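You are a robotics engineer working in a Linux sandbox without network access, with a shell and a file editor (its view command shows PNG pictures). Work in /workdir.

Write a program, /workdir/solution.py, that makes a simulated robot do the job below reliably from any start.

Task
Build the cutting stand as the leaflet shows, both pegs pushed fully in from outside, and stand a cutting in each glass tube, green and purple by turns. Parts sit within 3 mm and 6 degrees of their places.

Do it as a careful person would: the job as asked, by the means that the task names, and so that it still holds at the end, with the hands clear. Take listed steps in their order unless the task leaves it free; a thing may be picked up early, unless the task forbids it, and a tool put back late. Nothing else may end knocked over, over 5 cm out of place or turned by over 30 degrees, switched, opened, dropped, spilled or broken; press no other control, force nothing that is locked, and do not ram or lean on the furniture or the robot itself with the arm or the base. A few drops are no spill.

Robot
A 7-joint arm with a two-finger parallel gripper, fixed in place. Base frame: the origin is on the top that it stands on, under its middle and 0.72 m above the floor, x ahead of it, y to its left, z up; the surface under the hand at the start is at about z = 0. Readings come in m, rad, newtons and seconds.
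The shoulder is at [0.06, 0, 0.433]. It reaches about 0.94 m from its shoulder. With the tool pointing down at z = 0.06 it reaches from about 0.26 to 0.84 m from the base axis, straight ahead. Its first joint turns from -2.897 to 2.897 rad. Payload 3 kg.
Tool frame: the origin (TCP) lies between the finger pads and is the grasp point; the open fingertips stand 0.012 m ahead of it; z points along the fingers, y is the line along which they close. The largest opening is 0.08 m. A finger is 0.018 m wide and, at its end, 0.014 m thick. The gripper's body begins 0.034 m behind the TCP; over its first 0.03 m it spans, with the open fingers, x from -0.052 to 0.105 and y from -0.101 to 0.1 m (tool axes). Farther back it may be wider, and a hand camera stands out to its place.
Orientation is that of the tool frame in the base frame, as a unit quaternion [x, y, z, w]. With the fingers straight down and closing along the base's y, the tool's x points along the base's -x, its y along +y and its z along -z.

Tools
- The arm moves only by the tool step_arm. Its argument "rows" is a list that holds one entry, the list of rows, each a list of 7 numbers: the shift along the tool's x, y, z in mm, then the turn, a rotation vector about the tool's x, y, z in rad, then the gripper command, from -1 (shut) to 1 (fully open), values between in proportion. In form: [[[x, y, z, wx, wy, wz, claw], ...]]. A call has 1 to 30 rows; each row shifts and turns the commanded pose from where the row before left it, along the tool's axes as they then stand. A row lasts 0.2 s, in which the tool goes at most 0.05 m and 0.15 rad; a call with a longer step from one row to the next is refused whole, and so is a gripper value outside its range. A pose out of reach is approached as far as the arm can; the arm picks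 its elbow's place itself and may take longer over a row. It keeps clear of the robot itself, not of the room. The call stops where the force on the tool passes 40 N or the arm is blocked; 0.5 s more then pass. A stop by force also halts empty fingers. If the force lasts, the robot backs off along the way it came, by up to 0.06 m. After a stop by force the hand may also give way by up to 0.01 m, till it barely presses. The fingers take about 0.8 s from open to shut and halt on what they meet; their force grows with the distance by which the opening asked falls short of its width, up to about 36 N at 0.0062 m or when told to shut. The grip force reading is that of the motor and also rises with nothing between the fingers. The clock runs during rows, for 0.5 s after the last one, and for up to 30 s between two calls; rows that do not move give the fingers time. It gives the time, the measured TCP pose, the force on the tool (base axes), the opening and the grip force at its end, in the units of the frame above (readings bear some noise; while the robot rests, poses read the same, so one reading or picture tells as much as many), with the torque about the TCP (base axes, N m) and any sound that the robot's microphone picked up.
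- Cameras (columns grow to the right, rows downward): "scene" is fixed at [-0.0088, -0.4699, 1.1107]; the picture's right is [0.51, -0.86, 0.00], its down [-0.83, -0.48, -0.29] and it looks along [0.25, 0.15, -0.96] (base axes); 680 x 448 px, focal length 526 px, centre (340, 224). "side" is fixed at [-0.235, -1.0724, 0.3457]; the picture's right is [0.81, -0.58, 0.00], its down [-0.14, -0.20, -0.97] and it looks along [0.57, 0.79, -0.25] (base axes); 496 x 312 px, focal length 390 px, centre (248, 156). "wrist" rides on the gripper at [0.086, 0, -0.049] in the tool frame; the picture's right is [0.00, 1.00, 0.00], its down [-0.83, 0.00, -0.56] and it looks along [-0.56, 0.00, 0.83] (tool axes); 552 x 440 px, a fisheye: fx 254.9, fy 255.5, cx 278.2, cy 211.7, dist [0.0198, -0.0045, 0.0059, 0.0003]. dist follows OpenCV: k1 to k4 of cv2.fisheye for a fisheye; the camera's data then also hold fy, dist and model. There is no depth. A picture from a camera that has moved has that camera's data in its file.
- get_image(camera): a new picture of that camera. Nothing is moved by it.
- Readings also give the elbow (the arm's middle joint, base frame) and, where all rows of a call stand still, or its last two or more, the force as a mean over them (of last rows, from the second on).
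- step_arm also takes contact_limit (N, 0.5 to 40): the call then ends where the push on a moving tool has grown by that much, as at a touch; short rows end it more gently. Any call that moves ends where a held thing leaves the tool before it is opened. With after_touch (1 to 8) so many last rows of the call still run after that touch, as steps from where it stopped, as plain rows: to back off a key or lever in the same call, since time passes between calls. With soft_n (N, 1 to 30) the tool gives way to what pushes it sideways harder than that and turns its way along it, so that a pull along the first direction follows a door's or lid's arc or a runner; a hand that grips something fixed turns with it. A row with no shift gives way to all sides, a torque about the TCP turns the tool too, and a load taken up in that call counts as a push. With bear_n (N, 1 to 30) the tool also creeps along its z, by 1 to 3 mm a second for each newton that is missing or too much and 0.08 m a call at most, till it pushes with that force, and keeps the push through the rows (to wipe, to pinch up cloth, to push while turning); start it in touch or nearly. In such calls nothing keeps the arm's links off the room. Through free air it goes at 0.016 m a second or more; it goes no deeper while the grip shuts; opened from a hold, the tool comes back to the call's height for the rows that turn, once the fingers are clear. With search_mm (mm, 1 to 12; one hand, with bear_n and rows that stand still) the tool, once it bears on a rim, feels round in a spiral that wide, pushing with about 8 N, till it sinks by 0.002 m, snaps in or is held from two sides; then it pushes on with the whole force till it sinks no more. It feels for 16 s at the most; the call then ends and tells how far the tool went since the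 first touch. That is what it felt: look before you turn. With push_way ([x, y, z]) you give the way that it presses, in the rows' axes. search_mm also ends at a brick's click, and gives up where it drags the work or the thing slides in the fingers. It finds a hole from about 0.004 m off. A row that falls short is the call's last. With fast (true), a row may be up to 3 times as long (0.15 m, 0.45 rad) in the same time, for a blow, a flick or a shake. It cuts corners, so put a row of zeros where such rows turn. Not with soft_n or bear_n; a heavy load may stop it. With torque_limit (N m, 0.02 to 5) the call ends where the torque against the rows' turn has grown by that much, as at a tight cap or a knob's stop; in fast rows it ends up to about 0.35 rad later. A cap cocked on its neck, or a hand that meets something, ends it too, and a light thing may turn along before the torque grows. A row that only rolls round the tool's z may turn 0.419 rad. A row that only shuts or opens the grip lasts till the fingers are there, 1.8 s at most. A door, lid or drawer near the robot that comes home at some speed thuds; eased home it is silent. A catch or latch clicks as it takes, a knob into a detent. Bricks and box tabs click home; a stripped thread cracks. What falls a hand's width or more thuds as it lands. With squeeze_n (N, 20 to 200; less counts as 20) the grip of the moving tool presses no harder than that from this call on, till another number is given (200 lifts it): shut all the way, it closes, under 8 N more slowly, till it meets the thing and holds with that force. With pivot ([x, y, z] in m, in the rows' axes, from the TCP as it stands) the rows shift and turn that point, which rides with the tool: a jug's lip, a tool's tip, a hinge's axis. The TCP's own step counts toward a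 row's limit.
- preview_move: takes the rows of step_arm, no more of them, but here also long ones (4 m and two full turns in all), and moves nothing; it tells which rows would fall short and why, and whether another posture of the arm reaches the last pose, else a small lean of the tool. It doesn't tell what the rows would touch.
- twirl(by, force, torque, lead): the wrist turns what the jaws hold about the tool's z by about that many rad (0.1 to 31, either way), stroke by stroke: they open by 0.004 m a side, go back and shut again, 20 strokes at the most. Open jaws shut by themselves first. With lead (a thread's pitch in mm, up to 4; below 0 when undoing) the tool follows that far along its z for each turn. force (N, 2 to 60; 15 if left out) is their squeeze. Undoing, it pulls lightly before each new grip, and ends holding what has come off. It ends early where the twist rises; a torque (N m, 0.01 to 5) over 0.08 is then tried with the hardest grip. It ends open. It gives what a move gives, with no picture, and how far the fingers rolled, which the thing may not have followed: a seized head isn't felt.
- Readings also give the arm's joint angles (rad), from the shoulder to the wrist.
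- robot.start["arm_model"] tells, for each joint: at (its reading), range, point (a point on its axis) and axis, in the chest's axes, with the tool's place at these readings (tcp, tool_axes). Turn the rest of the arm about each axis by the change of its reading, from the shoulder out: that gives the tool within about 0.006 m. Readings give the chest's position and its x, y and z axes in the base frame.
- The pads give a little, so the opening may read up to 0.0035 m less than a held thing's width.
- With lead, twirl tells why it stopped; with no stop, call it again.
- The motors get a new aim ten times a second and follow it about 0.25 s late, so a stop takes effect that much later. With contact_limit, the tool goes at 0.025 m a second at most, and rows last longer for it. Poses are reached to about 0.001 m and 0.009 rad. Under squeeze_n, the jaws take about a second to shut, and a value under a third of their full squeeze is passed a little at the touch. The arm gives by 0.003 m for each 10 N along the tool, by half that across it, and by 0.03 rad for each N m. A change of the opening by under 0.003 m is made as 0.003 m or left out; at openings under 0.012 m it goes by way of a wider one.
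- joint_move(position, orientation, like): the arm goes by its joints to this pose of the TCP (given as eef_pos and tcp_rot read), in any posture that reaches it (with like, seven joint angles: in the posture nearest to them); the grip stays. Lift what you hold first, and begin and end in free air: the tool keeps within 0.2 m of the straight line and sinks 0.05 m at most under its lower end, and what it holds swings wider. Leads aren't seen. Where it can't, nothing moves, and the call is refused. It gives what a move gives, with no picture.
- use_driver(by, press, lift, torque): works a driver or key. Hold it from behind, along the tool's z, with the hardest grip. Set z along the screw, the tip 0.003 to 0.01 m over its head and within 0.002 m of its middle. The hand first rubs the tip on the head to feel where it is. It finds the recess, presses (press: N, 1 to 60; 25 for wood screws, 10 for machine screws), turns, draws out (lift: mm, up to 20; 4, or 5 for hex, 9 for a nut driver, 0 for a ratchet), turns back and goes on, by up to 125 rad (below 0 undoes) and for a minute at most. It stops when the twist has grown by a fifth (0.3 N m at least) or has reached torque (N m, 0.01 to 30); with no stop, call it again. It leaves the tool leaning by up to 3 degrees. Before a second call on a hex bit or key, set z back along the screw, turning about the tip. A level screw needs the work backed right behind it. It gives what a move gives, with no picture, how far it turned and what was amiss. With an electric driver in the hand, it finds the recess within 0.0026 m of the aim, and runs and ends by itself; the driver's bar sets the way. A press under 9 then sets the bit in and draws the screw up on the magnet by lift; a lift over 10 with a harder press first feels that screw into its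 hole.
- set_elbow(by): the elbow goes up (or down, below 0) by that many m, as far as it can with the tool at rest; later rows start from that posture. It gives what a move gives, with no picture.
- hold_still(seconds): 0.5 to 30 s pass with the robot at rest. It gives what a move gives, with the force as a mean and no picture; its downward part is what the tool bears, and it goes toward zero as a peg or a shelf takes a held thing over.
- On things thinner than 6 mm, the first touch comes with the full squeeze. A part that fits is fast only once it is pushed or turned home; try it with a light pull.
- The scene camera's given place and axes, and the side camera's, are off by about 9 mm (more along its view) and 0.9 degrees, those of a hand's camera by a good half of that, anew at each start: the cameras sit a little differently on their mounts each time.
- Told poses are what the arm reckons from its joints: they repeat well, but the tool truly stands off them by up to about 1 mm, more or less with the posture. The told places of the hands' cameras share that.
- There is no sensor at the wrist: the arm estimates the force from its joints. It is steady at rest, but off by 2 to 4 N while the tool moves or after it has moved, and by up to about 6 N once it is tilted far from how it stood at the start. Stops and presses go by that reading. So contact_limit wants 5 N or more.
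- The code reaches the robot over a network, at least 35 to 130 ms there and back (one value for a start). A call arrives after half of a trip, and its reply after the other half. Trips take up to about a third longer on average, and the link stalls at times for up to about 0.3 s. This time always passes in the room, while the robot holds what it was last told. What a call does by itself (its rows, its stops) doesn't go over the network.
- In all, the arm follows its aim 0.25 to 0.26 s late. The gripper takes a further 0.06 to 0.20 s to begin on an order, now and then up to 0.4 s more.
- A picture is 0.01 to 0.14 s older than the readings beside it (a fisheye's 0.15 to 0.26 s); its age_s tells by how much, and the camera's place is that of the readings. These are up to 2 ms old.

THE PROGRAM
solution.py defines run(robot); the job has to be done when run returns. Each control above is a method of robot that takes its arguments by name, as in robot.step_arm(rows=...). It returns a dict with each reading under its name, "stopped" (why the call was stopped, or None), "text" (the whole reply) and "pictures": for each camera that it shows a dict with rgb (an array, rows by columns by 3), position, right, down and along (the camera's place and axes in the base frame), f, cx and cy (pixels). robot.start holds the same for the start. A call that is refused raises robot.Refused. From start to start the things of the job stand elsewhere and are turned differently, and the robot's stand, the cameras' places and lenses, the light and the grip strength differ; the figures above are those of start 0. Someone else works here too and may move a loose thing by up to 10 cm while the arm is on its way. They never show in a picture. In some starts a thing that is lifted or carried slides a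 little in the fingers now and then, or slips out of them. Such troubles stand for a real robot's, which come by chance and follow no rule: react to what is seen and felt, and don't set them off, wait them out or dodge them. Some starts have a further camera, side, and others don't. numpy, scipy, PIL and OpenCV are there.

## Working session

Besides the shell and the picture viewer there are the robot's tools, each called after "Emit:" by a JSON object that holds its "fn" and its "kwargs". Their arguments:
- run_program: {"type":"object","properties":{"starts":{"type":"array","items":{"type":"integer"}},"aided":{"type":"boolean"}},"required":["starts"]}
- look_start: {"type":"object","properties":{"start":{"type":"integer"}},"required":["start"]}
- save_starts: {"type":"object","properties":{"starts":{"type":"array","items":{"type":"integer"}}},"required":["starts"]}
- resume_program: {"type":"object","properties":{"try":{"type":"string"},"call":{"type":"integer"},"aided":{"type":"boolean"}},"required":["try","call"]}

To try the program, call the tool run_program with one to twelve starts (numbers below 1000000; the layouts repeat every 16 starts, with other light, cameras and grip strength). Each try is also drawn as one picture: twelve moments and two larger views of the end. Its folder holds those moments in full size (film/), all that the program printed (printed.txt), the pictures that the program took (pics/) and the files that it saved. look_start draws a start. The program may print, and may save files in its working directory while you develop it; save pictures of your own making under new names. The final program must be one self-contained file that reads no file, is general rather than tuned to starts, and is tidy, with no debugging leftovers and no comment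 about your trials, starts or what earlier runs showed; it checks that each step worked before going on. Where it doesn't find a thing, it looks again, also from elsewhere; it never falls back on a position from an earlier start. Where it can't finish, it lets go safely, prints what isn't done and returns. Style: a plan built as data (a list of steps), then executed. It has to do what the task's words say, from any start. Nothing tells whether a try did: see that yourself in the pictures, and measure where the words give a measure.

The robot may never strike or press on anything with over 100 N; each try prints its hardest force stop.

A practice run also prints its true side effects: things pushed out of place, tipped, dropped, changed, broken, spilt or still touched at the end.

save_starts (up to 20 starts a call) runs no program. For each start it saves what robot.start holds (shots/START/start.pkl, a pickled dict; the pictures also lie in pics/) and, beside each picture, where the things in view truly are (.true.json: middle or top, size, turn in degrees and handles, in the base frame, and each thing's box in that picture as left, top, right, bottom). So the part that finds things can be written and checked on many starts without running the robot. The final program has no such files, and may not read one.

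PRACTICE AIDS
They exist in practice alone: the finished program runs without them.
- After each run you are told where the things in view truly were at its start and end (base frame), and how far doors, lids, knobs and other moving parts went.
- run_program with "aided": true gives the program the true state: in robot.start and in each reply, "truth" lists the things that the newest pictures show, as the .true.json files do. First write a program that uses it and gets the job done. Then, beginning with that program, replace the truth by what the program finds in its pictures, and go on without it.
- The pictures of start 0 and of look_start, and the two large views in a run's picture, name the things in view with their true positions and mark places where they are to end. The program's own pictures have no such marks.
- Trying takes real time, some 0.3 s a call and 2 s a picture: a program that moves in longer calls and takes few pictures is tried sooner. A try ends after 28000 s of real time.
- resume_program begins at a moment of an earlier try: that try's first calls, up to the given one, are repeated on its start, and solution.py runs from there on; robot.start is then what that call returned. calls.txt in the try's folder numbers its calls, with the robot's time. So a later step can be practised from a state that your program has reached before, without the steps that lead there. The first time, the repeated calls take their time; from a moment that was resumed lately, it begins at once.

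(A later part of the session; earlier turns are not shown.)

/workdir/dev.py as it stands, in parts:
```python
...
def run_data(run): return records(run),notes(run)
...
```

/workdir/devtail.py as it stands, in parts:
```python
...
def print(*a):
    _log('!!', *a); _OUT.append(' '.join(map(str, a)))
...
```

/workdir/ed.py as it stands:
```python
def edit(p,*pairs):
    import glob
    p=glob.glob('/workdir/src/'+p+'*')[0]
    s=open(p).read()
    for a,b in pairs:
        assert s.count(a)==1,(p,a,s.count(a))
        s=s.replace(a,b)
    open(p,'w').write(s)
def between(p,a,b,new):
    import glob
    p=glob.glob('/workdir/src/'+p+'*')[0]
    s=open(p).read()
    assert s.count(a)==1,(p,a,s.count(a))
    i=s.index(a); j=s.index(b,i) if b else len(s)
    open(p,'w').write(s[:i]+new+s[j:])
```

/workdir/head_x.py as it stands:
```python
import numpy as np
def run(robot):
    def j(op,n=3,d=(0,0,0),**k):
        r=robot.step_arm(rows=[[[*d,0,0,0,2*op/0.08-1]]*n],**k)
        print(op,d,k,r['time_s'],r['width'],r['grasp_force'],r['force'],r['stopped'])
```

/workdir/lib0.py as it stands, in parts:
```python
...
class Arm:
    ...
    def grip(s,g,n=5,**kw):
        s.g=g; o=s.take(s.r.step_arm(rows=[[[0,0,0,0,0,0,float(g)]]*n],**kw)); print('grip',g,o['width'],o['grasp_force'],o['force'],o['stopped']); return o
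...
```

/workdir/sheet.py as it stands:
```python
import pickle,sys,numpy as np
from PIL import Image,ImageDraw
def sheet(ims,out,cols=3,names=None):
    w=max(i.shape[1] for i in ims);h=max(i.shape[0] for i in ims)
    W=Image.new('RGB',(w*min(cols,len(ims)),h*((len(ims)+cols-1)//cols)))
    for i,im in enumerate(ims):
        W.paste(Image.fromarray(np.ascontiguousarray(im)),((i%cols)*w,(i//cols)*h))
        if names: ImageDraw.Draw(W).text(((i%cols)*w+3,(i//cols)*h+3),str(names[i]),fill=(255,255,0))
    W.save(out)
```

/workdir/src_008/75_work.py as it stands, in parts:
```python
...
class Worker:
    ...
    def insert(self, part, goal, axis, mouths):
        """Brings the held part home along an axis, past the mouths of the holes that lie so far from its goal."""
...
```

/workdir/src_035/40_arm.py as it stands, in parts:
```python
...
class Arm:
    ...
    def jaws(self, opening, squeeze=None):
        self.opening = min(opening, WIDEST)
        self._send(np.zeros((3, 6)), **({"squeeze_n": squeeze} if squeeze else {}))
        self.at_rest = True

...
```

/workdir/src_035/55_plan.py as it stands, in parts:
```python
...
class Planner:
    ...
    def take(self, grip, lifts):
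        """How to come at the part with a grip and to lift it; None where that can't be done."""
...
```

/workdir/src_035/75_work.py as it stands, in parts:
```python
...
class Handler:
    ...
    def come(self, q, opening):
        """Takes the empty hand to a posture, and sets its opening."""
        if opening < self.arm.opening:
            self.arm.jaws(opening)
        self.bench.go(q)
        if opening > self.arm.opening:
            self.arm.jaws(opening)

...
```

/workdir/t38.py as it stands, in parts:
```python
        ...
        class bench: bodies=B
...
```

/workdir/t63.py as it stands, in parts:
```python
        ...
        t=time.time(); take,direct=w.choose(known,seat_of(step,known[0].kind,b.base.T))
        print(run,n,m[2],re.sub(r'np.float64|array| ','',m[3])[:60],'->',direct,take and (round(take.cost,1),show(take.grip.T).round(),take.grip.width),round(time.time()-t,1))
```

Emit:
{"fn": "resume_program", "kwargs": {"try": "035_start3014", "call": 490}}

```text
start 3014: the program ran to its end; ended at 1163 s after 240 calls; force stops 0; side effects: cs cutting2 broken; cs cutting3 broken; cs cutting2 is still touched; picture: runs/046_start3014/film.png
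truly, at the start (base frame, m): cutting stand base middle [0.314, 0.353, 0.011], turned 82.0 degrees; stand end middle [0.196, 0.102, 0.067], turned 94.0 degrees; cross peg middle [0.392, 0.113, 0.015], turned -57.0 degrees; stand end middle [0.275, 0.107, 0.067], turned 94.0 degrees; cross peg middle [0.347, 0.11, 0.015], turned -57.0 degrees; lower rail middle [0.286, 0.017, 0.02], turned -176.0 degrees; top rail middle [0.291, -0.07, 0.02], turned -176.0 degrees; glass tube middle [0.338, 0.603, 0.066], turned 91.0 degrees; mint cutting middle [0.192, 0.564, 0.013], turned 66.0 degrees; glass tube middle [0.337, 0.653, 0.066], turned 91.0 degrees; inch plant cutting middle [0.269, 0.783, 0.012], turned -165.0 degrees; glass tube middle [0.336, 0.703, 0.066], turned 91.0 degrees; mint cutting middle [0.071, 0.669, 0.013], turned -105.0 degrees; glass tube middle [0.335, 0.753, 0.066], turned 91.0 degrees; inch plant cutting middle [0.131, 0.83, 0.008], turned -52.0 degrees; glass tube middle [0.334, 0.803, 0.066], turned 91.0 degrees
truly, at the end (base frame, m): cutting stand base middle [0.316, 0.376, 0.011], turned 82.0 degrees; stand end middle [0.299, 0.259, 0.063], turned 82.0 degrees; stand end middle [0.332, 0.493, 0.063], turned 82.0 degrees; cross peg middle [0.332, 0.495, 0.106], turned -84.0 degrees; lower rail middle [0.315, 0.376, 0.051], turned -98.0 degrees; top rail middle [0.315, 0.376, 0.093], turned -98.0 degrees; glass tube middle [0.32, 0.415, 0.075], turned 142.0 degrees; mint cutting middle [0.192, 0.564, 0.013], turned 66.0 degrees; glass tube middle [0.327, 0.455, 0.075], turned 67.0 degrees; inch plant cutting middle [0.269, 0.783, 0.012], turned -165.0 degrees; glass tube middle [0.316, 0.376, 0.075], turned -173.0 degrees; mint cutting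 middle [0.492, 0.283, 0.009], turned -74.0 degrees; glass tube middle [0.309, 0.336, 0.075], turned 127.0 degrees; inch plant cutting middle [0.131, 0.83, 0.008], turned -55.0 degrees; glass tube middle [0.304, 0.296, 0.075], turned 96.0 degrees; mint cutting middle [0.332, 0.454, 0.102], turned -66.0 degrees
120 4.1/6 4.1/8 4.0/8 3.4/6* 4.0/8 3.2/6* 4.1/6 4.0/8 4.0/1* 4.0/7 4.0/0* 3.8/8 3.4/6* 4.0/1* 4.1/1* 4.1/1* 4.1/0* 4.0/7 3.2/5* 4.1/5 3.8/7 4.1/1* 4.0/8 4.0/1* 3.8/8 4.0/0* 3.8/7 3.2/6* 4.1/1* 3.4/6* 4.1/5 3.8/7 3.2/5* 4.1/5 3.8/7 4.1/1* 3.8/7 4.1/1* 3.6/1* 3.6/0* 3.6/1* 3.8/1* 2.9/2 3.4/6 3.8/4 3.6/1* 3.8/1* 3.6/5 3.4/5 3.6/3 3.4/1* 3.1/4 3.4/4 3.6/4 3.6/1* 3.4/5 3.2/2* 3.4/3 3.2/6 3.2/2* 3.1/0* 3.4/4 2.9/0* 3.4/5 3.8/3 3.4/4 3.4/1* 3.2/2* 3.8/3 3.2/2* 3.6/3 3.4/4 3.6/4 3.6/2* 3.4/5 3.2/2* 3.4/5 3.6/4 3.4/1* 3.4/4 3.8/3 3.4/1* 3.6/2* 3.4/5 3.2/3 3.4/4 3.4/2 3.6/3 3.4/2* 3.8/3 3.4/3 3.2/2* 3.4/3 3.2/1* 2.7/4 3.2/2 3.6/4 3.2/0* 3.6/3 3.1/1* 3.6/4 3.4/2* 3.2/2* 3.6/4 3.1/4 3.4/5 12.2/1 3.2/4 3.6/4 3.4/2* 3.4/2* 3.4/2* 4.0/0 3.4/2 3.6/3 3.4/4 3.8/3 3.6/3 3.4/2* 3.1/2
```

```bash
cd /workdir && cat > t71.py <<'E'
from dev import *
import os
for run in sorted(glob.glob('runs/03[15]_*')+glob.glob('runs/028_*')):
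    run=os.path.basename(run)
    try: L,N=run_data(run)
    except Exception as e: continue
    keys=sorted(L) if isinstance(L,dict) else range(len(L))
    t=None; cut=[]; shut=[]; dur=[]; rest=[]
    for n in keys:
        if L[n] is None: continue
        name,kw,r=L[n]
        if isinstance(r,str) or 'time_s' not in r: continue
        if name=='step_arm' and kw.get('squeeze_n')==200:
            if abs(kw['rows'][0][0][6]+0.95)<1e-6: cut.append(f"{r['width']*1e3:.1f}/{r['grasp_force']:.0f}"); dur.append(r['time_s']-t)
            else: shut.append(r['grasp_force'])
        if name=='step_arm' and len(kw['rows'][0])==1 and not any(kw['rows'][0][0][:6]): rest.append(r['time_s']-t)
        t=r['time_s']
    if cut: print(run,'shut',np.median(shut).round(0),'rest',np.mean(rest).round(2),'dur',np.round(np.median(dur),1),np.round(max(dur),1),' '.join(cut[:14]))
E
./py t71.py
```

```text
028_start0 shut 36.0 rest 0.77 dur 1.9 2.1 3.6/10 3.6/7 3.6/8 3.3/6 3.6/10
028_start10 shut 42.0 rest 0.8 dur 1.9 1.9 3.8/12 3.2/10 3.8/12 3.5/10
028_start11 shut 38.0 rest 0.77 dur 1.8 1.9 3.2/9 3.5/12 3.5/8 3.5/9 3.2/8 3.5/8 3.8/11
028_start13 shut 32.0 rest 0.84 dur 1.6 1.9 3.6/5 4.0/7 4.0/7 4.0/7 3.6/5 4.3/6 4.0/7 4.3/10
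028_start15 shut 32.0 rest 0.77 dur 1.4 2.3 3.9/7 4.3/9 4.2/6 2.7/1 3.7/7 2.0/0
028_start2 shut 26.0 rest 0.8 dur 1.9 2.1 4.3/8 3.5/6 3.9/6 3.9/8 3.5/6 3.9/6 3.9/6 3.9/8
028_start6 shut 35.0 rest 0.78 dur 1.7 2.0 3.9/7 3.9/7 3.6/8 3.6/8 3.9/10 3.6/8 3.6/8 3.4/7 3.9/8 2.1/0
031_start16 shut 37.0 rest 0.8 dur 1.4 2.1 3.8/10 3.6/8 4.1/11 3.6/9 3.6/10
031_start24 shut 35.0 rest 0.77 dur 1.4 1.9 3.6/8 4.1/9 3.6/8 3.6/9 3.8/9 3.5/8 4.2/10
031_start28 shut 25.0 rest 0.82 dur 1.9 2.1 3.9/8 3.9/8 3.6/8 3.9/8 3.6/8 3.6/8
031_start33 shut 30.0 rest 0.8 dur 1.4 2.2 3.8/8 4.0/6 4.0/8 3.8/7 4.2/7
031_start36 shut 42.0 rest 0.78 dur 1.4 1.4 4.1/11 3.8/10 4.1/12 4.1/11 3.8/10
031_start37 shut 25.0 rest 0.77 dur 1.8 1.9 4.4/7 4.1/7 3.9/6 4.6/6 3.9/6
031_start41 shut 41.0 rest 0.78 dur 1.6 2.0 3.8/10 3.8/9 4.1/9 4.1/10 4.3/11 3.1/6
031_start43 shut 35.0 rest 0.88 dur 1.9 2.1 3.8/8 3.8/9 3.8/8 3.8/7 3.8/8 3.2/8 3.5/8
031_start45 shut 37.0 rest 0.82 dur 1.5 1.9 3.8/9 3.8/9 3.5/8 4.2/10 3.8/9 4.2/11 3.8/8 3.8/10
031_start46 shut 25.0 rest 0.85 dur 1.6 2.2 4.0/5 4.3/5 4.0/5 4.5/6 4.0/8 4.3/5 4.0/4
035_start10009 shut 30.0 rest 0.86 dur 1.6 2.0 3.8/8 3.8/8 3.8/6 4.2/9 4.5/9 3.8/7
035_start1043 shut 26.0 rest 0.86 dur 1.9 2.1 4.0/6 4.0/6 4.3/6 4.1/8 4.1/5 4.1/6 4.1/7
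035_start11004 shut 42.0 rest 0.8 dur 1.9 2.1 3.5/13 3.5/10 3.8/10 3.5/11 3.5/10 3.5/9 3.5/10
035_start12014 shut 29.0 rest 0.8 dur 1.7 1.9 3.8/8 4.2/7 4.6/6 3.8/6 3.8/6 4.2/7 3.8/7 3.8/8
035_start2018 shut 35.0 rest 0.82 dur 1.6 2.0 3.6/8 4.2/9 3.9/10 3.6/9 3.9/8 3.9/10 3.6/8 3.9/8
035_start3014 shut 43.0 rest 0.78 dur 1.9 2.1 3.8/12 2.2/41 3.6/11 3.6/7 3.6/6 2.9/4 3.6/13 3.6/11 3.4/7 3.4/7
035_start4007 shut 33.0 rest 0.8 dur 1.5 2.2 4.0/10 3.6/10 4.0/9 4.0/9 4.0/9 4.0/9
035_start5002 shut 45.0 rest 0.78 dur 1.4 1.8 3.9/9 3.9/9 4.0/11 3.5/11 3.6/12
035_start6015 shut 30.0 rest 0.75 dur 1.6 2.0 3.6/10 3.8/9 3.7/7 2.2/0 3.6/9 3.6/10 3.7/9
035_start7011 shut 34.0 rest 0.83 dur 1.9 1.9 3.7/10 4.2/10 3.7/10 3.7/8 3.7/9 3.6/9 3.4/8 3.7/10
035_start8005 shut 45.0 rest 0.76 dur 1.9 2.1 3.7/13 3.6/13 3.3/10 3.6/10 3.5/10
035_start9000 shut 33.0 rest 0.77 dur 1.6 1.9 3.8/8 4.2/9 3.8/8 3.8/10 3.8/8 3.8/10 4.2/9
```

```bash
cd /workdir && cat > xp.py <<'E'
import numpy as np
from scipy.spatial.transform import Rotation
def run(robot):
    R=Rotation.from_quat(robot.start['tcp_rot']).as_matrix()
    def j(ops,d=(0,0,0),**k):
        d=(np.array(d)@R/len(ops)).tolist()
        r=robot.step_arm(rows=[[[*d,0,0,0,2*op/80-1] for op in ops]],**k)
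        return r['width'],r['grasp_force'],r['eef_pos'],r['force'],r['time_s'],r['stopped']
    rng=np.random.default_rng(1)
    out=[]
    for k in range(N):
        w,b=trial(j,rng,k)
        out.append(f"{w[0]*1e3:.1f}>{b[0]*1e3:.1f}/{b[1]:.0f}({b[4]-w[4]:.1f})"+'*'*bool(b[5]))
        if b[1]>25: break
    print(len(out),' '.join(out))
E
cat xp.py > solution.py; cat >> solution.py <<'E'
N=40
def trial(j,rng,k):
    j([rng.choice([10,16])+rng.uniform(-1,1)]*3)
    w=j([6.5]*3)
    return w,j([2]*3)
E
```

```text
(no output)
```

Emit:
{"fn": "resume_program", "kwargs": {"try": "035_start3014", "call": 490}}

```text
start 3014: the program ran to its end; ended at 951 s after 72 calls; force stops 0; side effects: cs cutting2 broken; cs cutting3 broken; cs cutting2 is still touched; picture: runs/047_start3014/film.png
truly, at the start (base frame, m): cutting stand base middle [0.314, 0.353, 0.011], turned 82.0 degrees; stand end middle [0.196, 0.102, 0.067], turned 94.0 degrees; cross peg middle [0.392, 0.113, 0.015], turned -57.0 degrees; stand end middle [0.275, 0.107, 0.067], turned 94.0 degrees; cross peg middle [0.347, 0.11, 0.015], turned -57.0 degrees; lower rail middle [0.286, 0.017, 0.02], turned -176.0 degrees; top rail middle [0.291, -0.07, 0.02], turned -176.0 degrees; glass tube middle [0.338, 0.603, 0.066], turned 91.0 degrees; mint cutting middle [0.192, 0.564, 0.013], turned 66.0 degrees; glass tube middle [0.337, 0.653, 0.066], turned 91.0 degrees; inch plant cutting middle [0.269, 0.783, 0.012], turned -165.0 degrees; glass tube middle [0.336, 0.703, 0.066], turned 91.0 degrees; mint cutting middle [0.071, 0.669, 0.013], turned -105.0 degrees; glass tube middle [0.335, 0.753, 0.066], turned 91.0 degrees; inch plant cutting middle [0.131, 0.83,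 0.008], turned -52.0 degrees; glass tube middle [0.334, 0.803, 0.066], turned 91.0 degrees
truly, at the end (base frame, m): cutting stand base middle [0.316, 0.376, 0.011], turned 82.0 degrees; stand end middle [0.299, 0.259, 0.063], turned 82.0 degrees; stand end middle [0.332, 0.493, 0.063], turned 82.0 degrees; cross peg middle [0.332, 0.495, 0.106], turned -84.0 degrees; lower rail middle [0.315, 0.376, 0.051], turned -98.0 degrees; top rail middle [0.315, 0.376, 0.093], turned -98.0 degrees; glass tube middle [0.32, 0.415, 0.075], turned 142.0 degrees; mint cutting middle [0.192, 0.564, 0.013], turned 66.0 degrees; glass tube middle [0.327, 0.455, 0.075], turned 67.0 degrees; inch plant cutting middle [0.269, 0.783, 0.012], turned -165.0 degrees; glass tube middle [0.316, 0.376, 0.075], turned -173.0 degrees; mint cutting middle [0.494, 0.288, 0.009], turned -74.0 degrees; glass tube middle [0.309, 0.336, 0.075], turned 127.0 degrees; inch plant cutting middle [0.131, 0.83, 0.008], turned -55.0 degrees; glass tube middle [0.304, 0.296, 0.075], turned 96.0 degrees; mint cutting middle [0.332, 0.454, 0.102], turned -66.0 degrees
24 6.8>3.4/10(2.1) 6.8>3.4/10(2.1) 6.8>3.8/11(1.8) 7.4>3.8/11(1.5) 6.8>3.8/10(1.6) 7.4>3.8/11(1.5) 7.4>3.8/11(1.5) 7.0>3.4/10(1.7) 7.0>3.4/10(2.0) 5.8>4.0/11(1.8) 6.8>3.8/10(1.6) 7.4>3.4/9(1.8) 7.0>3.4/10(2.0) 6.8>3.8/11(1.9) 7.2>3.4/10(2.0) 6.8>3.8/12(1.3) 7.4>3.4/10(1.9) 6.8>3.2/10(2.2) 6.7>3.4/9(2.2) 6.8>3.4/8(2.2) 5.9>3.4/8(2.7) 7.0>3.4/10(1.9) 6.7>3.4/7(2.3) 6.8>2.2/43(2.4)
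```

```bash
cd /workdir && cat xp.py > solution.py; cat >> solution.py <<'E'
N=60
def trial(j,rng,k):
    w=j([10+rng.uniform(-1,1)]*3)
    return w,j([2.5]*3)
E
```

```text
(no output)
```

Emit:
{"fn": "resume_program", "kwargs": {"try": "035_start3014", "call": 425}}

```text
start 3014: the program ran to its end; ended at 718 s after 2 calls; force stops 0; side effects: cs cutting3 broken; cs cutting3 is still touched; picture: runs/048_start3014/film.png
truly, at the start (base frame, m): cutting stand base middle [0.314, 0.353, 0.011], turned 82.0 degrees; stand end middle [0.196, 0.102, 0.067], turned 94.0 degrees; cross peg middle [0.392, 0.113, 0.015], turned -57.0 degrees; stand end middle [0.275, 0.107, 0.067], turned 94.0 degrees; cross peg middle [0.347, 0.11, 0.015], turned -57.0 degrees; lower rail middle [0.286, 0.017, 0.02], turned -176.0 degrees; top rail middle [0.291, -0.07, 0.02], turned -176.0 degrees; glass tube middle [0.338, 0.603, 0.066], turned 91.0 degrees; mint cutting middle [0.192, 0.564, 0.013], turned 66.0 degrees; glass tube middle [0.337, 0.653, 0.066], turned 91.0 degrees; inch plant cutting middle [0.269, 0.783, 0.012], turned -165.0 degrees; glass tube middle [0.336, 0.703, 0.066], turned 91.0 degrees; mint cutting middle [0.071, 0.669, 0.013], turned -105.0 degrees; glass tube middle [0.335, 0.753, 0.066], turned 91.0 degrees; inch plant cutting middle [0.131, 0.83, 0.008], turned -52.0 degrees; glass tube middle [0.334, 0.803, 0.066], turned 91.0 degrees
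truly, at the end (base frame, m): cutting stand base middle [0.316, 0.376, 0.011], turned 82.0 degrees; stand end middle [0.299, 0.259, 0.063], turned 82.0 degrees; cross peg middle [0.298, 0.257, 0.106], turned -100.0 degrees; stand end middle [0.332, 0.493, 0.063], turned 82.0 degrees; cross peg middle [0.332, 0.495, 0.106], turned -84.0 degrees; lower rail middle [0.315, 0.376, 0.051], turned -98.0 degrees; top rail middle [0.315, 0.376, 0.093], turned -98.0 degrees; glass tube middle [0.32, 0.415, 0.075], turned 142.0 degrees; mint cutting middle [0.192, 0.564, 0.013], turned 66.0 degrees; glass tube middle [0.327, 0.455, 0.075], turned 67.0 degrees; inch plant cutting middle [0.269, 0.783, 0.012], turned -165.0 degrees; glass tube middle [0.316, 0.376, 0.075], turned -173.0 degrees; glass tube middle [0.309, 0.336, 0.075], turned 127.0 degrees; inch plant cutting middle [0.131, 0.83, 0.008], turned -56.0 degrees; glass tube middle [0.304, 0.296, 0.075], turned 96.0 degrees; mint cutting middle [0.332, 0.454, 0.102], turned -66.0 degrees
1 9.4>2.0/39(1.7)*
```

```bash
cd /workdir && cat xp.py > solution.py; cat >> solution.py <<'E'
N=60
def trial(j,rng,k):
    w=j([10+rng.uniform(-1,1)]*3)
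    return w,j([1.4]*3)
E
```

```text
(no output)
```

Emit:
{"fn": "resume_program", "kwargs": {"try": "035_start3014", "call": 425}}

```text
start 3014: the program ran to its end; ended at 718 s after 2 calls; force stops 0; side effects: cs cutting3 broken; cs cutting3 is still touched; picture: runs/049_start3014/film.png
truly, at the start (base frame, m): cutting stand base middle [0.314, 0.353, 0.011], turned 82.0 degrees; stand end middle [0.196, 0.102, 0.067], turned 94.0 degrees; cross peg middle [0.392, 0.113, 0.015], turned -57.0 degrees; stand end middle [0.275, 0.107, 0.067], turned 94.0 degrees; cross peg middle [0.347, 0.11, 0.015], turned -57.0 degrees; lower rail middle [0.286, 0.017, 0.02], turned -176.0 degrees; top rail middle [0.291, -0.07, 0.02], turned -176.0 degrees; glass tube middle [0.338, 0.603, 0.066], turned 91.0 degrees; mint cutting middle [0.192, 0.564, 0.013], turned 66.0 degrees; glass tube middle [0.337, 0.653, 0.066], turned 91.0 degrees; inch plant cutting middle [0.269, 0.783, 0.012], turned -165.0 degrees; glass tube middle [0.336, 0.703, 0.066], turned 91.0 degrees; mint cutting middle [0.071, 0.669, 0.013], turned -105.0 degrees; glass tube middle [0.335, 0.753, 0.066], turned 91.0 degrees; inch plant cutting middle [0.131, 0.83, 0.008], turned -52.0 degrees; glass tube middle [0.334, 0.803, 0.066], turned 91.0 degrees
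truly, at the end (base frame, m): cutting stand base middle [0.316, 0.376, 0.011], turned 82.0 degrees; stand end middle [0.299, 0.259, 0.063], turned 82.0 degrees; cross peg middle [0.298, 0.257, 0.106], turned -100.0 degrees; stand end middle [0.332, 0.493, 0.063], turned 82.0 degrees; cross peg middle [0.332, 0.495, 0.106], turned -84.0 degrees; lower rail middle [0.315, 0.376, 0.051], turned -98.0 degrees; top rail middle [0.315, 0.376, 0.093], turned -98.0 degrees; glass tube middle [0.32, 0.415, 0.075], turned 142.0 degrees; mint cutting middle [0.192, 0.564, 0.013], turned 66.0 degrees; glass tube middle [0.327, 0.455, 0.075], turned 67.0 degrees; inch plant cutting middle [0.269, 0.783, 0.012], turned -165.0 degrees; glass tube middle [0.316, 0.376, 0.075], turned -173.0 degrees; glass tube middle [0.309, 0.336, 0.075], turned 127.0 degrees; inch plant cutting middle [0.131, 0.83, 0.008], turned -57.0 degrees; glass tube middle [0.304, 0.296, 0.075], turned 96.0 degrees; mint cutting middle [0.332, 0.454, 0.102], turned -66.0 degrees
1 9.4>2.2/43(1.8)
```

```bash
cd /workdir && cat head_x.py > solution.py; cat >> solution.py <<'E'
    j(0.002,1,(0,0,0.1))
    r=robot.hold_still(seconds=0.5); print(r['time_s'],r['width'],r['grasp_force'])
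    r=robot.hold_still(seconds=0.5); print(r['time_s'],r['width'],r['grasp_force'])
    j(0.002,1,(0,0,-0.1))
    j(0.002,1,(0,0,-0.1))
    j(0.002,3)
    j(0.002,10,(0,0,-4))
E
```

```text
(no output)
```

Emit:
{"fn": "resume_program", "kwargs": {"try": "035_start3014", "call": 425}}

```text
start 3014: the program ran to its end; ended at 724 s after 7 calls; force stops 0; side effects: cs cutting3 broken; cs cutting3 is still touched; picture: runs/050_start3014/film.png
truly, at the start (base frame, m): cutting stand base middle [0.314, 0.353, 0.011], turned 82.0 degrees; stand end middle [0.196, 0.102, 0.067], turned 94.0 degrees; cross peg middle [0.392, 0.113, 0.015], turned -57.0 degrees; stand end middle [0.275, 0.107, 0.067], turned 94.0 degrees; cross peg middle [0.347, 0.11, 0.015], turned -57.0 degrees; lower rail middle [0.286, 0.017, 0.02], turned -176.0 degrees; top rail middle [0.291, -0.07, 0.02], turned -176.0 degrees; glass tube middle [0.338, 0.603, 0.066], turned 91.0 degrees; mint cutting middle [0.192, 0.564, 0.013], turned 66.0 degrees; glass tube middle [0.337, 0.653, 0.066], turned 91.0 degrees; inch plant cutting middle [0.269, 0.783, 0.012], turned -165.0 degrees; glass tube middle [0.336, 0.703, 0.066], turned 91.0 degrees; mint cutting middle [0.071, 0.669, 0.013], turned -105.0 degrees; glass tube middle [0.335, 0.753, 0.066], turned 91.0 degrees; inch plant cutting middle [0.131, 0.83, 0.008], turned -52.0 degrees; glass tube middle [0.334, 0.803, 0.066], turned 91.0 degrees
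truly, at the end (base frame, m): cutting stand base middle [0.316, 0.376, 0.011], turned 82.0 degrees; stand end middle [0.299, 0.259, 0.063], turned 82.0 degrees; cross peg middle [0.298, 0.257, 0.106], turned -100.0 degrees; stand end middle [0.332, 0.493, 0.063], turned 82.0 degrees; cross peg middle [0.332, 0.495, 0.106], turned -84.0 degrees; lower rail middle [0.315, 0.376, 0.051], turned -98.0 degrees; top rail middle [0.315, 0.376, 0.093], turned -98.0 degrees; glass tube middle [0.32, 0.415, 0.075], turned 142.0 degrees; mint cutting middle [0.192, 0.564, 0.013], turned 66.0 degrees; glass tube middle [0.327, 0.455, 0.075], turned 67.0 degrees; inch plant cutting middle [0.269, 0.783, 0.012], turned -165.0 degrees; glass tube middle [0.316, 0.376, 0.075], turned -173.0 degrees; mint cutting middle [0.071, 0.669, 0.013], turned -105.0 degrees; glass tube middle [0.309, 0.336, 0.075], turned 127.0 degrees; inch plant cutting middle [0.128, 0.81, 0.043], turned -57.0 degrees; glass tube middle [0.304, 0.296, 0.075], turned 96.0 degrees
0.002 (0, 0, 0.1) {} 716.4 0.0022 40.2 [-0.5, 0.4, 2.8] None
717.5 0.0018 39.7
718.5 0.0016 38.5
0.002 (0, 0, -0.1) {} 719.0 0.0016 38.3 [-0.8, -0.4, 1.2] stopped in row 1: the held thing left the tool; the commanded pose is now the measured one
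0.002 (0, 0, -0.1) {} 719.8 0.0014 37.9 [-0.9, -0.4, 1.3] None
0.002 (0, 0, 0) {} 720.9 0.0014 37.8 [-0.8, -0.4, 1.3] None
0.002 (0, 0, -4) {} 723.5 0.0014 37.4 [-0.2, -0.4, 0.7] None
```

```bash
cd /workdir && cat head_x.py > solution.py; cat >> solution.py <<'E'
    j(0.010,1,(0,0,-2))
    j(0.002,1,(0,0,2))
    r=robot.hold_still(seconds=0.5); print(r['time_s'],r['width'],r['grasp_force'])
    r=robot.hold_still(seconds=0.5); print(r['time_s'],r['width'],r['grasp_force'])
    j(0.002,1,(0,0,-2))
    j(0.002,1,(0,0,-2))
    j(0.002,3)
    j(0.002,10,(0,0,-4))
E
```

```text
(no output)
```

Emit:
{"fn": "resume_program", "kwargs": {"try": "035_start3014", "call": 425}}

```text
start 3014: the program ran to its end; ended at 724 s after 8 calls; force stops 0; side effects: cs cutting3 broken; cs cutting3 is still touched; picture: runs/051_start3014/film.png
truly, at the start (base frame, m): cutting stand base middle [0.314, 0.353, 0.011], turned 82.0 degrees; stand end middle [0.196, 0.102, 0.067], turned 94.0 degrees; cross peg middle [0.392, 0.113, 0.015], turned -57.0 degrees; stand end middle [0.275, 0.107, 0.067], turned 94.0 degrees; cross peg middle [0.347, 0.11, 0.015], turned -57.0 degrees; lower rail middle [0.286, 0.017, 0.02], turned -176.0 degrees; top rail middle [0.291, -0.07, 0.02], turned -176.0 degrees; glass tube middle [0.338, 0.603, 0.066], turned 91.0 degrees; mint cutting middle [0.192, 0.564, 0.013], turned 66.0 degrees; glass tube middle [0.337, 0.653, 0.066], turned 91.0 degrees; inch plant cutting middle [0.269, 0.783, 0.012], turned -165.0 degrees; glass tube middle [0.336, 0.703, 0.066], turned 91.0 degrees; mint cutting middle [0.071, 0.669, 0.013], turned -105.0 degrees; glass tube middle [0.335, 0.753, 0.066], turned 91.0 degrees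; inch plant cutting middle [0.131, 0.83, 0.008], turned -52.0 degrees; glass tube middle [0.334, 0.803, 0.066], turned 91.0 degrees
truly, at the end (base frame, m): cutting stand base middle [0.316, 0.376, 0.011], turned 82.0 degrees; stand end middle [0.299, 0.259, 0.063], turned 82.0 degrees; cross peg middle [0.298, 0.257, 0.106], turned -100.0 degrees; stand end middle [0.332, 0.493, 0.063], turned 82.0 degrees; cross peg middle [0.332, 0.495, 0.106], turned -84.0 degrees; lower rail middle [0.315, 0.376, 0.051], turned -98.0 degrees; top rail middle [0.315, 0.376, 0.093], turned -98.0 degrees; glass tube middle [0.32, 0.415, 0.075], turned 142.0 degrees; mint cutting middle [0.192, 0.564, 0.013], turned 66.0 degrees; glass tube middle [0.327, 0.455, 0.075], turned 67.0 degrees; inch plant cutting middle [0.269, 0.783, 0.012], turned -165.0 degrees; glass tube middle [0.316, 0.376, 0.075], turned -173.0 degrees; glass tube middle [0.309, 0.336, 0.075], turned 127.0 degrees; inch plant cutting middle [0.128, 0.81, 0.045], turned -57.0 degrees; glass tube middle [0.304, 0.296, 0.075], turned 96.0 degrees; mint cutting middle [0.332, 0.454, 0.102], turned -66.0 degrees
0.01 (0, 0, -2) {} 715.6 0.0094 0.0 [-1.2, -0.2, 0.9] None
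0.002 (0, 0, 2) {} 716.9 0.0025 42.3 [-0.2, 0.1, 1.3] None
717.9 0.002 40.2
719.0 0.0016 38.5
0.002 (0, 0, -2) {} 719.5 0.0016 38.2 [-0.2, 0.1, 1.2] stopped in row 1: the held thing left the tool; the commanded pose is now the measured one
0.002 (0, 0, -2) {} 720.2 0.0014 38.2 [-0.4, 0.8, 1.8] None
0.002 (0, 0, 0) {} 721.4 0.0014 37.6 [-0.6, 0.6, 1.8] None
0.002 (0, 0, -4) {} 724.0 0.0014 37.9 [-0.9, -0.8, 0.8] None
```

```bash
cd /workdir && cat xp.py > solution.py; cat >> solution.py <<'E'
N=40
def trial(j,rng,k):
    via=(10,16)[k%4==3]
    j([10]*3); j([10]*2,(0,0,15)); j([0]); j([via]); w=j([via]*3,(0,0,-15))
    return w,j([2.9]*3)
E
cat > t72.py <<'E'
from dev import *
import os
rows=[]
for run in sorted(glob.glob('runs/03[15]_*')+glob.glob('runs/028_*')):
    run=os.path.basename(run)
    try: L,N=run_data(run)
    except Exception as e: continue
    keys=sorted(L) if isinstance(L,dict) else range(len(L))
    t=None; cut=[]; shut=[]
    for n in keys:
        if L[n] is None: continue
        name,kw,r=L[n]
        if isinstance(r,str) or 'time_s' not in r: continue
        if name=='step_arm' and kw.get('squeeze_n')==200:
            if abs(kw['rows'][0][0][6]+0.95)<1e-6: cut.append((r['time_s']-t,r['width']*1e3,r['grasp_force']))
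            else: shut.append(r['grasp_force'])
        t=r['time_s']
    rows+=[(d,w,f,f/np.median(shut)) for d,w,f in cut]
rows=np.array(rows)
for lo,hi in ((0,1.55),(1.55,1.75),(1.75,3)):
    s=rows[(rows[:,0]>lo)&(rows[:,0]<=hi)]
    print(lo,hi,len(s),'w',np.percentile(s[:,1],[0,10,50,90,100]),'F',np.percentile(s[:,2],[0,10,50,90,100]),'ratio',np.percentile(s[:,3],[0,10,50,90,100]))
E
./py t72.py
```

```text
0 1.55 67 w [2.   3.6  4.   4.24 4.6 ] F [ 0.    4.88  8.6  10.6  12.2 ] ratio [0.    0.178 0.247 0.289 0.339]
1.55 1.75 30 w [3.2 3.5 3.8 4.2 4.5] F [ 4.7   5.88  8.05 10.2  13.1 ] ratio [0.147 0.201 0.237 0.292 0.313]
1.75 3 96 w [2.2 3.5 3.7 4.  4.6] F [ 5.1   6.1   8.2  10.65 40.6 ] ratio [0.152 0.209 0.239 0.305 0.946]
```

Emit:
{"fn": "resume_program", "kwargs": {"try": "035_start3014", "call": 425}}

```text
start 3014: the program ran to its end; ended at 992 s after 240 calls; force stops 0; side effects: cs cutting3 is still touched; picture: runs/052_start3014/film.png
truly, at the start (base frame, m): cutting stand base middle [0.314, 0.353, 0.011], turned 82.0 degrees; stand end middle [0.196, 0.102, 0.067], turned 94.0 degrees; cross peg middle [0.392, 0.113, 0.015], turned -57.0 degrees; stand end middle [0.275, 0.107, 0.067], turned 94.0 degrees; cross peg middle [0.347, 0.11, 0.015], turned -57.0 degrees; lower rail middle [0.286, 0.017, 0.02], turned -176.0 degrees; top rail middle [0.291, -0.07, 0.02], turned -176.0 degrees; glass tube middle [0.338, 0.603, 0.066], turned 91.0 degrees; mint cutting middle [0.192, 0.564, 0.013], turned 66.0 degrees; glass tube middle [0.337, 0.653, 0.066], turned 91.0 degrees; inch plant cutting middle [0.269, 0.783, 0.012], turned -165.0 degrees; glass tube middle [0.336, 0.703, 0.066], turned 91.0 degrees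; mint cutting middle [0.071, 0.669, 0.013], turned -105.0 degrees; glass tube middle [0.335, 0.753, 0.066], turned 91.0 degrees; inch plant cutting middle [0.131, 0.83, 0.008], turned -52.0 degrees; glass tube middle [0.334, 0.803, 0.066], turned 91.0 degrees
truly, at the end (base frame, m): cutting stand base middle [0.316, 0.376, 0.011], turned 82.0 degrees; stand end middle [0.299, 0.259, 0.063], turned 82.0 degrees; cross peg middle [0.298, 0.257, 0.106], turned -100.0 degrees; stand end middle [0.332, 0.493, 0.063], turned 82.0 degrees; cross peg middle [0.332, 0.495, 0.106], turned -84.0 degrees; lower rail middle [0.315, 0.376, 0.051], turned -98.0 degrees; top rail middle [0.315, 0.376, 0.093], turned -98.0 degrees; glass tube middle [0.32, 0.415, 0.075], turned 142.0 degrees; mint cutting middle [0.192, 0.565, 0.013], turned 66.0 degrees; glass tube middle [0.327, 0.455, 0.075], turned 67.0 degrees; inch plant cutting middle [0.269, 0.782, 0.012], turned -166.0 degrees; glass tube middle [0.316, 0.376, 0.075], turned -173.0 degrees; glass tube middle [0.309, 0.336, 0.075], turned 127.0 degrees; inch plant cutting middle [0.131, 0.824, 0.008], turned -53.0 degrees; glass tube middle [0.304, 0.296, 0.075], turned 96.0 degrees; mint cutting middle [0.332, 0.454, 0.102], turned -66.0 degrees
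40 10.1>3.8/8(1.3) 10.1>3.8/7(1.4) 10.1>3.8/7(1.4) 16.0>3.8/8(1.4) 10.1>3.8/7(1.4) 10.1>3.8/7(1.4) 10.1>3.8/8(1.4) 16.0>3.8/8(1.3) 10.1>3.8/8(1.3) 9.9>3.2/6(1.2)* 10.1>3.8/7(1.4) 16.0>3.8/7(1.4) 10.1>3.8/8(1.4) 10.1>3.6/8(1.3) 10.1>3.8/7(1.3) 15.8>4.0/1(1.1)* 10.1>3.8/8(1.3) 10.1>3.6/8(1.3) 10.1>3.8/7(1.3) 15.8>4.1/2(1.3)* 10.1>3.6/7(1.3) 10.1>3.8/8(1.4) 10.1>3.6/7(1.4) 16.0>3.8/7(1.4) 10.1>3.6/7(1.4) 10.1>3.8/7(1.4) 9.9>4.0/2(1.3)* 16.0>3.2/6(1.4) 10.1>3.6/6(1.4) 10.1>3.6/8(1.3) 10.1>3.6/7(1.3) 16.0>3.6/6(1.4) 10.1>3.6/6(1.4) 9.9>3.4/5(2.3) 10.1>3.6/7(1.4) 16.0>3.6/7(1.4) 10.1>3.6/7(1.4) 10.1>3.6/7(1.4) 10.1>3.6/7(1.4) 16.0>2.2/1(1.5)
```

```bash
cd /workdir && cat xp.py > solution.py; cat >> solution.py <<'E'
N=60
def trial(j,rng,k):
    via=(16,10)[k%4==3]
    j([via]*3); j([via]*2,(0,0,15)); j([0]*3); j([via]*3); w=j([via]*3,(0,0,-15))
    return w,j([2.7]*3)
E
```

```text
(no output)
```

Emit:
{"fn": "resume_program", "kwargs": {"try": "035_start3014", "call": 490}}

```text
start 3014: the program ran to its end; ended at 1305 s after 360 calls; force stops 0; side effects: cs cutting3 broken; cs cutting2 is still touched; picture: runs/053_start3014/film.png
truly, at the start (base frame, m): cutting stand base middle [0.314, 0.353, 0.011], turned 82.0 degrees; stand end middle [0.196, 0.102, 0.067], turned 94.0 degrees; cross peg middle [0.392, 0.113, 0.015], turned -57.0 degrees; stand end middle [0.275, 0.107, 0.067], turned 94.0 degrees; cross peg middle [0.347, 0.11, 0.015], turned -57.0 degrees; lower rail middle [0.286, 0.017, 0.02], turned -176.0 degrees; top rail middle [0.291, -0.07, 0.02], turned -176.0 degrees; glass tube middle [0.338, 0.603, 0.066], turned 91.0 degrees; mint cutting middle [0.192, 0.564, 0.013], turned 66.0 degrees; glass tube middle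 [0.337, 0.653, 0.066], turned 91.0 degrees; inch plant cutting middle [0.269, 0.783, 0.012], turned -165.0 degrees; glass tube middle [0.336, 0.703, 0.066], turned 91.0 degrees; mint cutting middle [0.071, 0.669, 0.013], turned -105.0 degrees; glass tube middle [0.335, 0.753, 0.066], turned 91.0 degrees; inch plant cutting middle [0.131, 0.83, 0.008], turned -52.0 degrees; glass tube middle [0.334, 0.803, 0.066], turned 91.0 degrees
truly, at the end (base frame, m): cutting stand base middle [0.316, 0.376, 0.011], turned 82.0 degrees; stand end middle [0.299, 0.259, 0.063], turned 82.0 degrees; stand end middle [0.332, 0.493, 0.063], turned 82.0 degrees; cross peg middle [0.332, 0.495, 0.106], turned -84.0 degrees; lower rail middle [0.315, 0.376, 0.051], turned -98.0 degrees; top rail middle [0.315, 0.376, 0.093], turned -98.0 degrees; glass tube middle [0.32, 0.415, 0.075], turned 142.0 degrees; mint cutting middle [0.192, 0.564, 0.013], turned 66.0 degrees; glass tube middle [0.327, 0.455, 0.075], turned 67.0 degrees; inch plant cutting middle [0.269, 0.783, 0.012], turned -165.0 degrees; glass tube middle [0.316, 0.376, 0.075], turned -173.0 degrees; mint cutting middle [0.498, 0.284, 0.009], turned -72.0 degrees; glass tube middle [0.309, 0.336, 0.075], turned 127.0 degrees; inch plant cutting middle [0.131, 0.83, 0.008], turned -55.0 degrees; glass tube middle [0.304, 0.296, 0.075], turned 96.0 degrees; mint cutting middle [0.332, 0.454, 0.102], turned -66.0 degrees
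60 16.0>4.0/9(1.4) 16.0>4.0/8(1.3) 16.0>4.0/9(1.3) 10.1>4.0/9(1.3) 16.0>4.0/9(1.5) 16.0>4.0/9(1.4) 16.0>4.0/8(1.4) 10.1>4.0/8(1.4) 16.0>4.0/9(1.4) 16.0>4.0/9(1.4) 16.0>4.0/8(1.4) 10.1>4.0/8(1.4) 16.0>4.0/8(1.3) 16.0>4.0/8(1.3) 16.0>4.0/8(1.4) 10.1>4.0/9(1.4) 16.0>4.0/8(1.4) 16.0>4.0/9(1.4) 16.0>4.0/8(1.4) 10.1>4.0/8(1.4) 16.0>4.0/8(1.6) 16.0>3.8/8(1.3) 16.0>3.8/8(1.5) 10.1>3.8/8(1.4) 16.0>3.8/7(1.4) 16.0>3.8/8(1.4) 16.0>3.8/7(1.4) 10.1>3.8/8(1.4) 16.0>3.8/7(1.4) 16.0>3.8/7(1.4) 16.0>3.8/8(1.4) 10.1>3.8/7(1.4) 16.0>3.8/7(1.6) 16.0>3.8/8(1.3) 16.0>3.8/8(1.3) 10.1>3.8/7(1.4) 16.0>3.8/8(1.4) 16.0>3.8/7(1.4) 16.0>3.8/8(1.4) 10.1>3.8/8(1.2) 16.0>4.0/8(1.4) 16.0>3.8/8(1.4) 16.0>3.8/8(1.5) 10.1>3.8/8(1.4) 16.0>3.8/8(1.4) 16.0>4.0/8(1.4) 16.0>3.8/7(1.4) 10.1>3.8/8(1.4) 16.0>3.8/8(1.4) 16.0>3.8/7(1.6) 16.0>4.0/8(1.3) 10.1>4.0/8(1.3) 16.0>4.0/9(1.3) 16.0>3.8/8(1.3) 16.0>3.8/8(1.4) 10.1>3.8/8(1.4) 16.0>4.0/8(1.4) 16.0>4.0/9(1.4) 16.0>4.0/9(1.4) 10.1>4.0/8(1.4)
```

```bash
cd /workdir && cat > /tmp/e.py <<'E'
import sys; sys.path.insert(0,'/workdir')
from ed import edit
edit('75',("cutting=(0.002, 200))","cutting=(0.0027, 200))"),
("""        arm = self.arm
        return arm.squeeze > 3 and arm.width > arm.opening + 0.0007 and abs(arm.width + 0.001 - self.grip.width) < 0.0035
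""","""        return self.arm.squeeze > 3 and abs(self.arm.width + 0.001 - self.grip.width) < 0.003 + 0.0005 * (self.grip.width > 0.01)
"""),
("""        self.bench.tried.append(planned)
        self.come(take.q, grip.opening)
""","""        self.bench.tried.append(planned)
        if part.kind == "cutting":      # counted from shut, the jaws' steps lead to a stem's clasp without an overshoot
            arm.jaws(0.0, 200)
        self.come(take.q, grip.opening)
"""))
E
python /tmp/e.py; grep -n "def holding" -A3 src/75_work.py; for r in 2018 12014 6015 11004 4007; do echo == $r; grep -n '^!!' runs/035_start$r/log.txt; done
```

```text
50:    def holding(self):
51-        return self.arm.squeeze > 3 and abs(self.arm.width + 0.001 - self.grip.width) < 0.003 + 0.0005 * (self.grip.width > 0.01)
52-
53-    def check_hold(self):
== 2018
345:!! purple cutting in tube 2: the purple cutting is hard to get at
458:!! purple cutting in tube 2: the purple cutting doesn't show on the stand
515:!! The stand is built, with a cutting in each tube.
== 12014
354:!! purple cutting in tube 2: no free way for the arm
402:!! purple cutting in tube 4: the purple cutting doesn't show on the stand
511:!! The stand is built, with a cutting in each tube.
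== 6015
433:!! purple cutting in tube 4: the purple cutting wasn't caught
525:!! The stand is built, with a cutting in each tube.
== 11004
410:!! green cutting in tube 1: the green cutting doesn't go in
552:!! The stand is built, with a cutting in each tube.
== 4007
406:!! purple cutting in tube 4: no free way for the arm
464:!! The stand is built, with a cutting in each tube.
```

```bash
cd /workdir && python - <<'E'
from ed import edit
edit('75',("< 0.003 + 0.0005 * (self.grip.width > 0.01)","< 0.0035"))
E
sed -n 432,515p runs/035_start2018/log.txt | cut -c1-170 | sed 's/np.float64//g'
```

```text
[676] search board True [ 218.31 -591.42    0.      0.      0.    -93.4 ]
[688] search purple cutting True [ 293.91 -654.33   10.07  -88.66    0.09  173.96]
[688] take purple cutting True ((16.0), array([   1.98,   -7.23,  106.  , -105.34,   90.  ,    0.  ]))
[694] recognise purple cutting Match(share=(0.8913043478260869), count=46) [ 0.23 -0.81  1.19 -0.65 -0.55 -6.03]
[694] take purple cutting True ((16.2), array([   1.74,   -7.3 ,   94.  , -103.38,   90.  ,    0.  ]))
[699] recognise purple cutting Match(share=(0.8888888888888888), count=45) [-0.03 -0.44  0.28 -0.31 -0.    2.63]
[702] width 0.0036 squeeze 8.1 off [-0.11 -0.28 -0.32  0.02  0.1   0.01]
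[708]     held 1.0 40 [  1.42  -2.33   1.73 -22.26   0.91  -0.23]
[708]     stand 0.0 0 False [ 262.29 -271.95   22.07   -0.05   -0.03 -100.78] lean 0.0
[709]   gate 78.60902528927556 tip 0 [0. 0. 0.]
[710]       land [-0.18 -0.05]
[711]     held 0.98 40 [  3.28  -2.33   1.61 -21.31   1.12  -0.26]
[711]     stand 0.89 4 False [ 262.49 -271.67   21.77   -0.     -0.   -100.76] lean 0.0
[711]   before [-0.12 -0.77 -1.48]
[713]     held 0.85 41 [  0.94  -2.27   1.49 -20.78   2.79  -0.48]
[713]     stand 0.77 101 False [ 262.92 -272.24   21.54    0.     -0.09 -100.92] lean -0.0
[713]   inside [ -1.42  -4.39 -18.73]
  [714] STOP row 2 touch F=[2.5, -2.1, 1.6]
[721]     stand 0.79 178 False [ 261.87 -271.86   21.74    0.01    0.01 -100.78] lean -0.0
[721]   sight purple cutting Match(share=(0.0), count=20) [-2.82  2.66 19.37  2.81 -2.65 64.17]
[725]     stand 0.79 589 False [ 262.43 -272.03   21.6     0.03    0.06 -100.71] lean -0.0
[725]   sight purple cutting Match(share=(0.07142857142857142), count=42) [ -5.05   1.28  25.27  -3.08  -1.72 -77.12]
[729]     stand 0.88 576 False [ 262.2  -271.68   21.56   -0.05   -0.01 -100.76] lean -0.0
[729]   sight purple cutting Match(share=(0.10638297872340426), count=47) [ -4.79   1.38  25.38  -3.13  -1.73 -76.42]
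[733]     stand 0.75 209 False [ 262.13 -271.91   21.79   -0.08    0.11 -100.76] lean 0.0
[733]   sight purple cutting Match(share=(0.047619047619047616), count=42) [ 2.21 -2.63 14.29  4.21  0.3  39.92]
!! purple cutting in tube 2: the purple cutting doesn't show on the stand
[733] === step purple cutting in tube 2 t 1342.1 cpu 136
[745] search purple cutting True [ 161.24 -275.11    2.03   79.62   66.21  -67.58]
[745] take purple cutting True ((7.9), array([ -10.11,    3.52,  108.22, -180.  ,   45.  ,  160.78]))
[753] recognise purple cutting Match(share=(0.9782608695652174), count=46) [ 0.27 -0.36 -0.26 -0.38 -0.31  7.61]
[753] take purple cutting True ((7.9), array([  -9.15,    5.44,  115.22, -180.  ,   60.  ,  149.25]))
[757] recognise purple cutting Match(share=(1.0), count=46) [ 0.14  0.01 -0.01 -0.01 -0.12 -3.28]
[760] width 0.0039 squeeze 8.5 off [ 0.08 -0.11 -0.12 -0.   -0.08 -0.07]
[767]     held 0.97 37 [-0.2   0.96 -0.24  4.4  -1.52  2.73]
[767]     stand 0.0 0 False [ 262.13 -271.91   21.79   -0.08    0.11 -100.76] lean -0.0
[768]   gate 69.99988685680597 tip 0 [0. 0. 0.]
[769]       land [-0.16 -0.04]
[770]     held 0.97 37 [-1.31  1.13 -0.37  4.96 -0.68  2.96]
[770]     stand 0.85 108 False [ 261.86 -272.5    21.38   -0.02   -0.06 -100.61] lean 0.0
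[770]   before [-1.23  1.14  1.05]
[772]     held 0.84 37 [-0.29  0.97  0.    4.31 -1.95  2.71]
[772]     stand 0.76 230 False [ 262.05 -272.44   21.42   -0.11   -0.03 -100.69] lean 0.0
[772]   inside [ -0.46  -1.37 -20.03]
[779]     stand 0.85 180 False [ 261.   -271.81   21.89   -0.46   -0.03 -100.76] lean -0.0
[779]   sight purple cutting Match(share=(0.8888888888888888), count=18) [ 0.37  2.89 -0.31  4.01 -0.91 14.48]
[782]     stand 0.78 633 False [ 262.38 -271.95   21.69    0.07    0.06 -100.74] lean -0.0
[782]   sight purple cutting Match(share=(0.9714285714285714), count=35) [ 1.2   4.74  0.69  7.37 -1.63 11.85]
[782] === step board back in its place t 1429.5 cpu 145
[785] drag board Match(share=0.9225894801744163, count=232) [ 218.27 -591.7    -0.04   -0.08   -0.07  -93.35] [ 214.08 -659.94    0.      0.      0.    -93.37]
[787] width 0.0299 squeeze 34.7 off [ 0.16  0.06 -0.1  -0.08 -0.08  0.05]
[796] search board True [ 214.46 -656.28    0.      0.      0.    -93.63]
[796] === step peg fully in its end t 1459.6 cpu 147
[799]     stand 0.69 198 False [ 262.69 -271.67   22.42   -0.1     0.03 -100.7 ] lean -0.0
[799]   sight peg Match(share=0.6091855761646492, count=16) [-0.25 -0.09  0.03 -0.23  0.16  0.67]
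[799] === step peg fully in its end t 1467.1 cpu 148
[803]     stand 0.83 177 False [ 261.35 -272.13   21.69   -0.5    -0.06 -100.66] lean 0.0
[803]   sight peg Match(share=0.7241580630367508, count=19) [-0.39 -0.1   0.01 -0.09 -0.11  0.36]
[803] === step green cutting in tube 1 t 1472.0 cpu 149
[806]     stand 0.82 170 False [ 261.37 -271.92   21.74   -0.44   -0.1  -100.72] lean 0.0
[806]   sight green cutting Match(share=(0.9444444444444444), count=18) [  0.41   1.2    0.59   0.64   2.98 -10.8 ]
[810]     stand 0.77 376 False [ 262.4  -271.79   21.7    -0.08    0.07 -100.77] lean -0.0
[810]   sight green cutting Match(share=(0.9722222222222222), count=36) [ 0.15  1.03  2.21  0.98  3.83 -5.3 ]
[810] === step purple cutting in tube 2 t 1480.6 cpu 151
[814]     stand 0.8 194 False [ 261.88 -271.7    21.86   -0.35    0.05 -100.82] lean 0.0
[814]   sight purple cutting Match(share=(0.8888888888888888), count=18) [ 4.56  4.89 -0.09  6.1  -2.47 12.15]
[817]     stand 0.78 613 False [ 262.52 -272.05   21.74    0.05    0.09 -100.77] lean 0.0
[817]   sight purple cutting Match(share=(0.9166666666666666), count=36) [ 4.69  4.41  0.39  6.95 -2.82 11.09]
[817] === step green cutting in tube 3 t 1490.8 cpu 152
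[820]     stand 0.83 155 False [ 261.67 -271.51   21.58   -0.35   -0.06 -100.79] lean 0.0
[820]   sight green cutting Match(share=(1.0), count=18) [  3.87   5.8    2.85   8.84  -0.02 -34.07]
[823]     stand 0.79 622 False [ 262.26 -272.01   21.68    0.05    0.08 -100.73] lean 0.0
[823]   sight green cutting Match(share=(0.9444444444444444), count=36) [ -3.77   2.99   1.12   4.4    2.17 -31.48]
[823] === step purple cutting in tube 4 t 1501.1 cpu 154
[826]     stand 0.77 224 False [ 262.57 -271.77   22.12   -0.04    0.06 -100.69] lean -0.0
[826]   sight purple cutting Match(share=(0.9444444444444444), count=18) [ 0.13 -4.34 -0.07  0.98  1.53 -7.86]
[830]     stand 0.86 471 False [ 261.94 -271.74   22.2    -0.08   -0.11 -100.84] lean -0.0
[830]   sight purple cutting Match(share=(0.8), count=35) [-3.07 -5.31  1.29  0.76  4.54 -6.95]
[830] === step green cutting in tube 5 t 1511.4 cpu 155
[834]     stand 0.77 177 False [ 262.22 -272.04   21.93   -0.21   -0.11 -100.63] lean 0.0
[834]   sight green cutting Match(share=(0.9444444444444444), count=18) [ 4.11  2.91  1.35  3.87  0.47 10.75]
[839]     stand 0.86 388 False [ 261.9  -271.73   21.8    -0.09   -0.08 -100.75] lean 0.0
[839]   sight green cutting Match(share=(0.9210526315789473), count=38) [ 0.21 -5.61  3.15  1.73  3.83 21.77]
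!! The stand is built, with a cutting in each tube.
```

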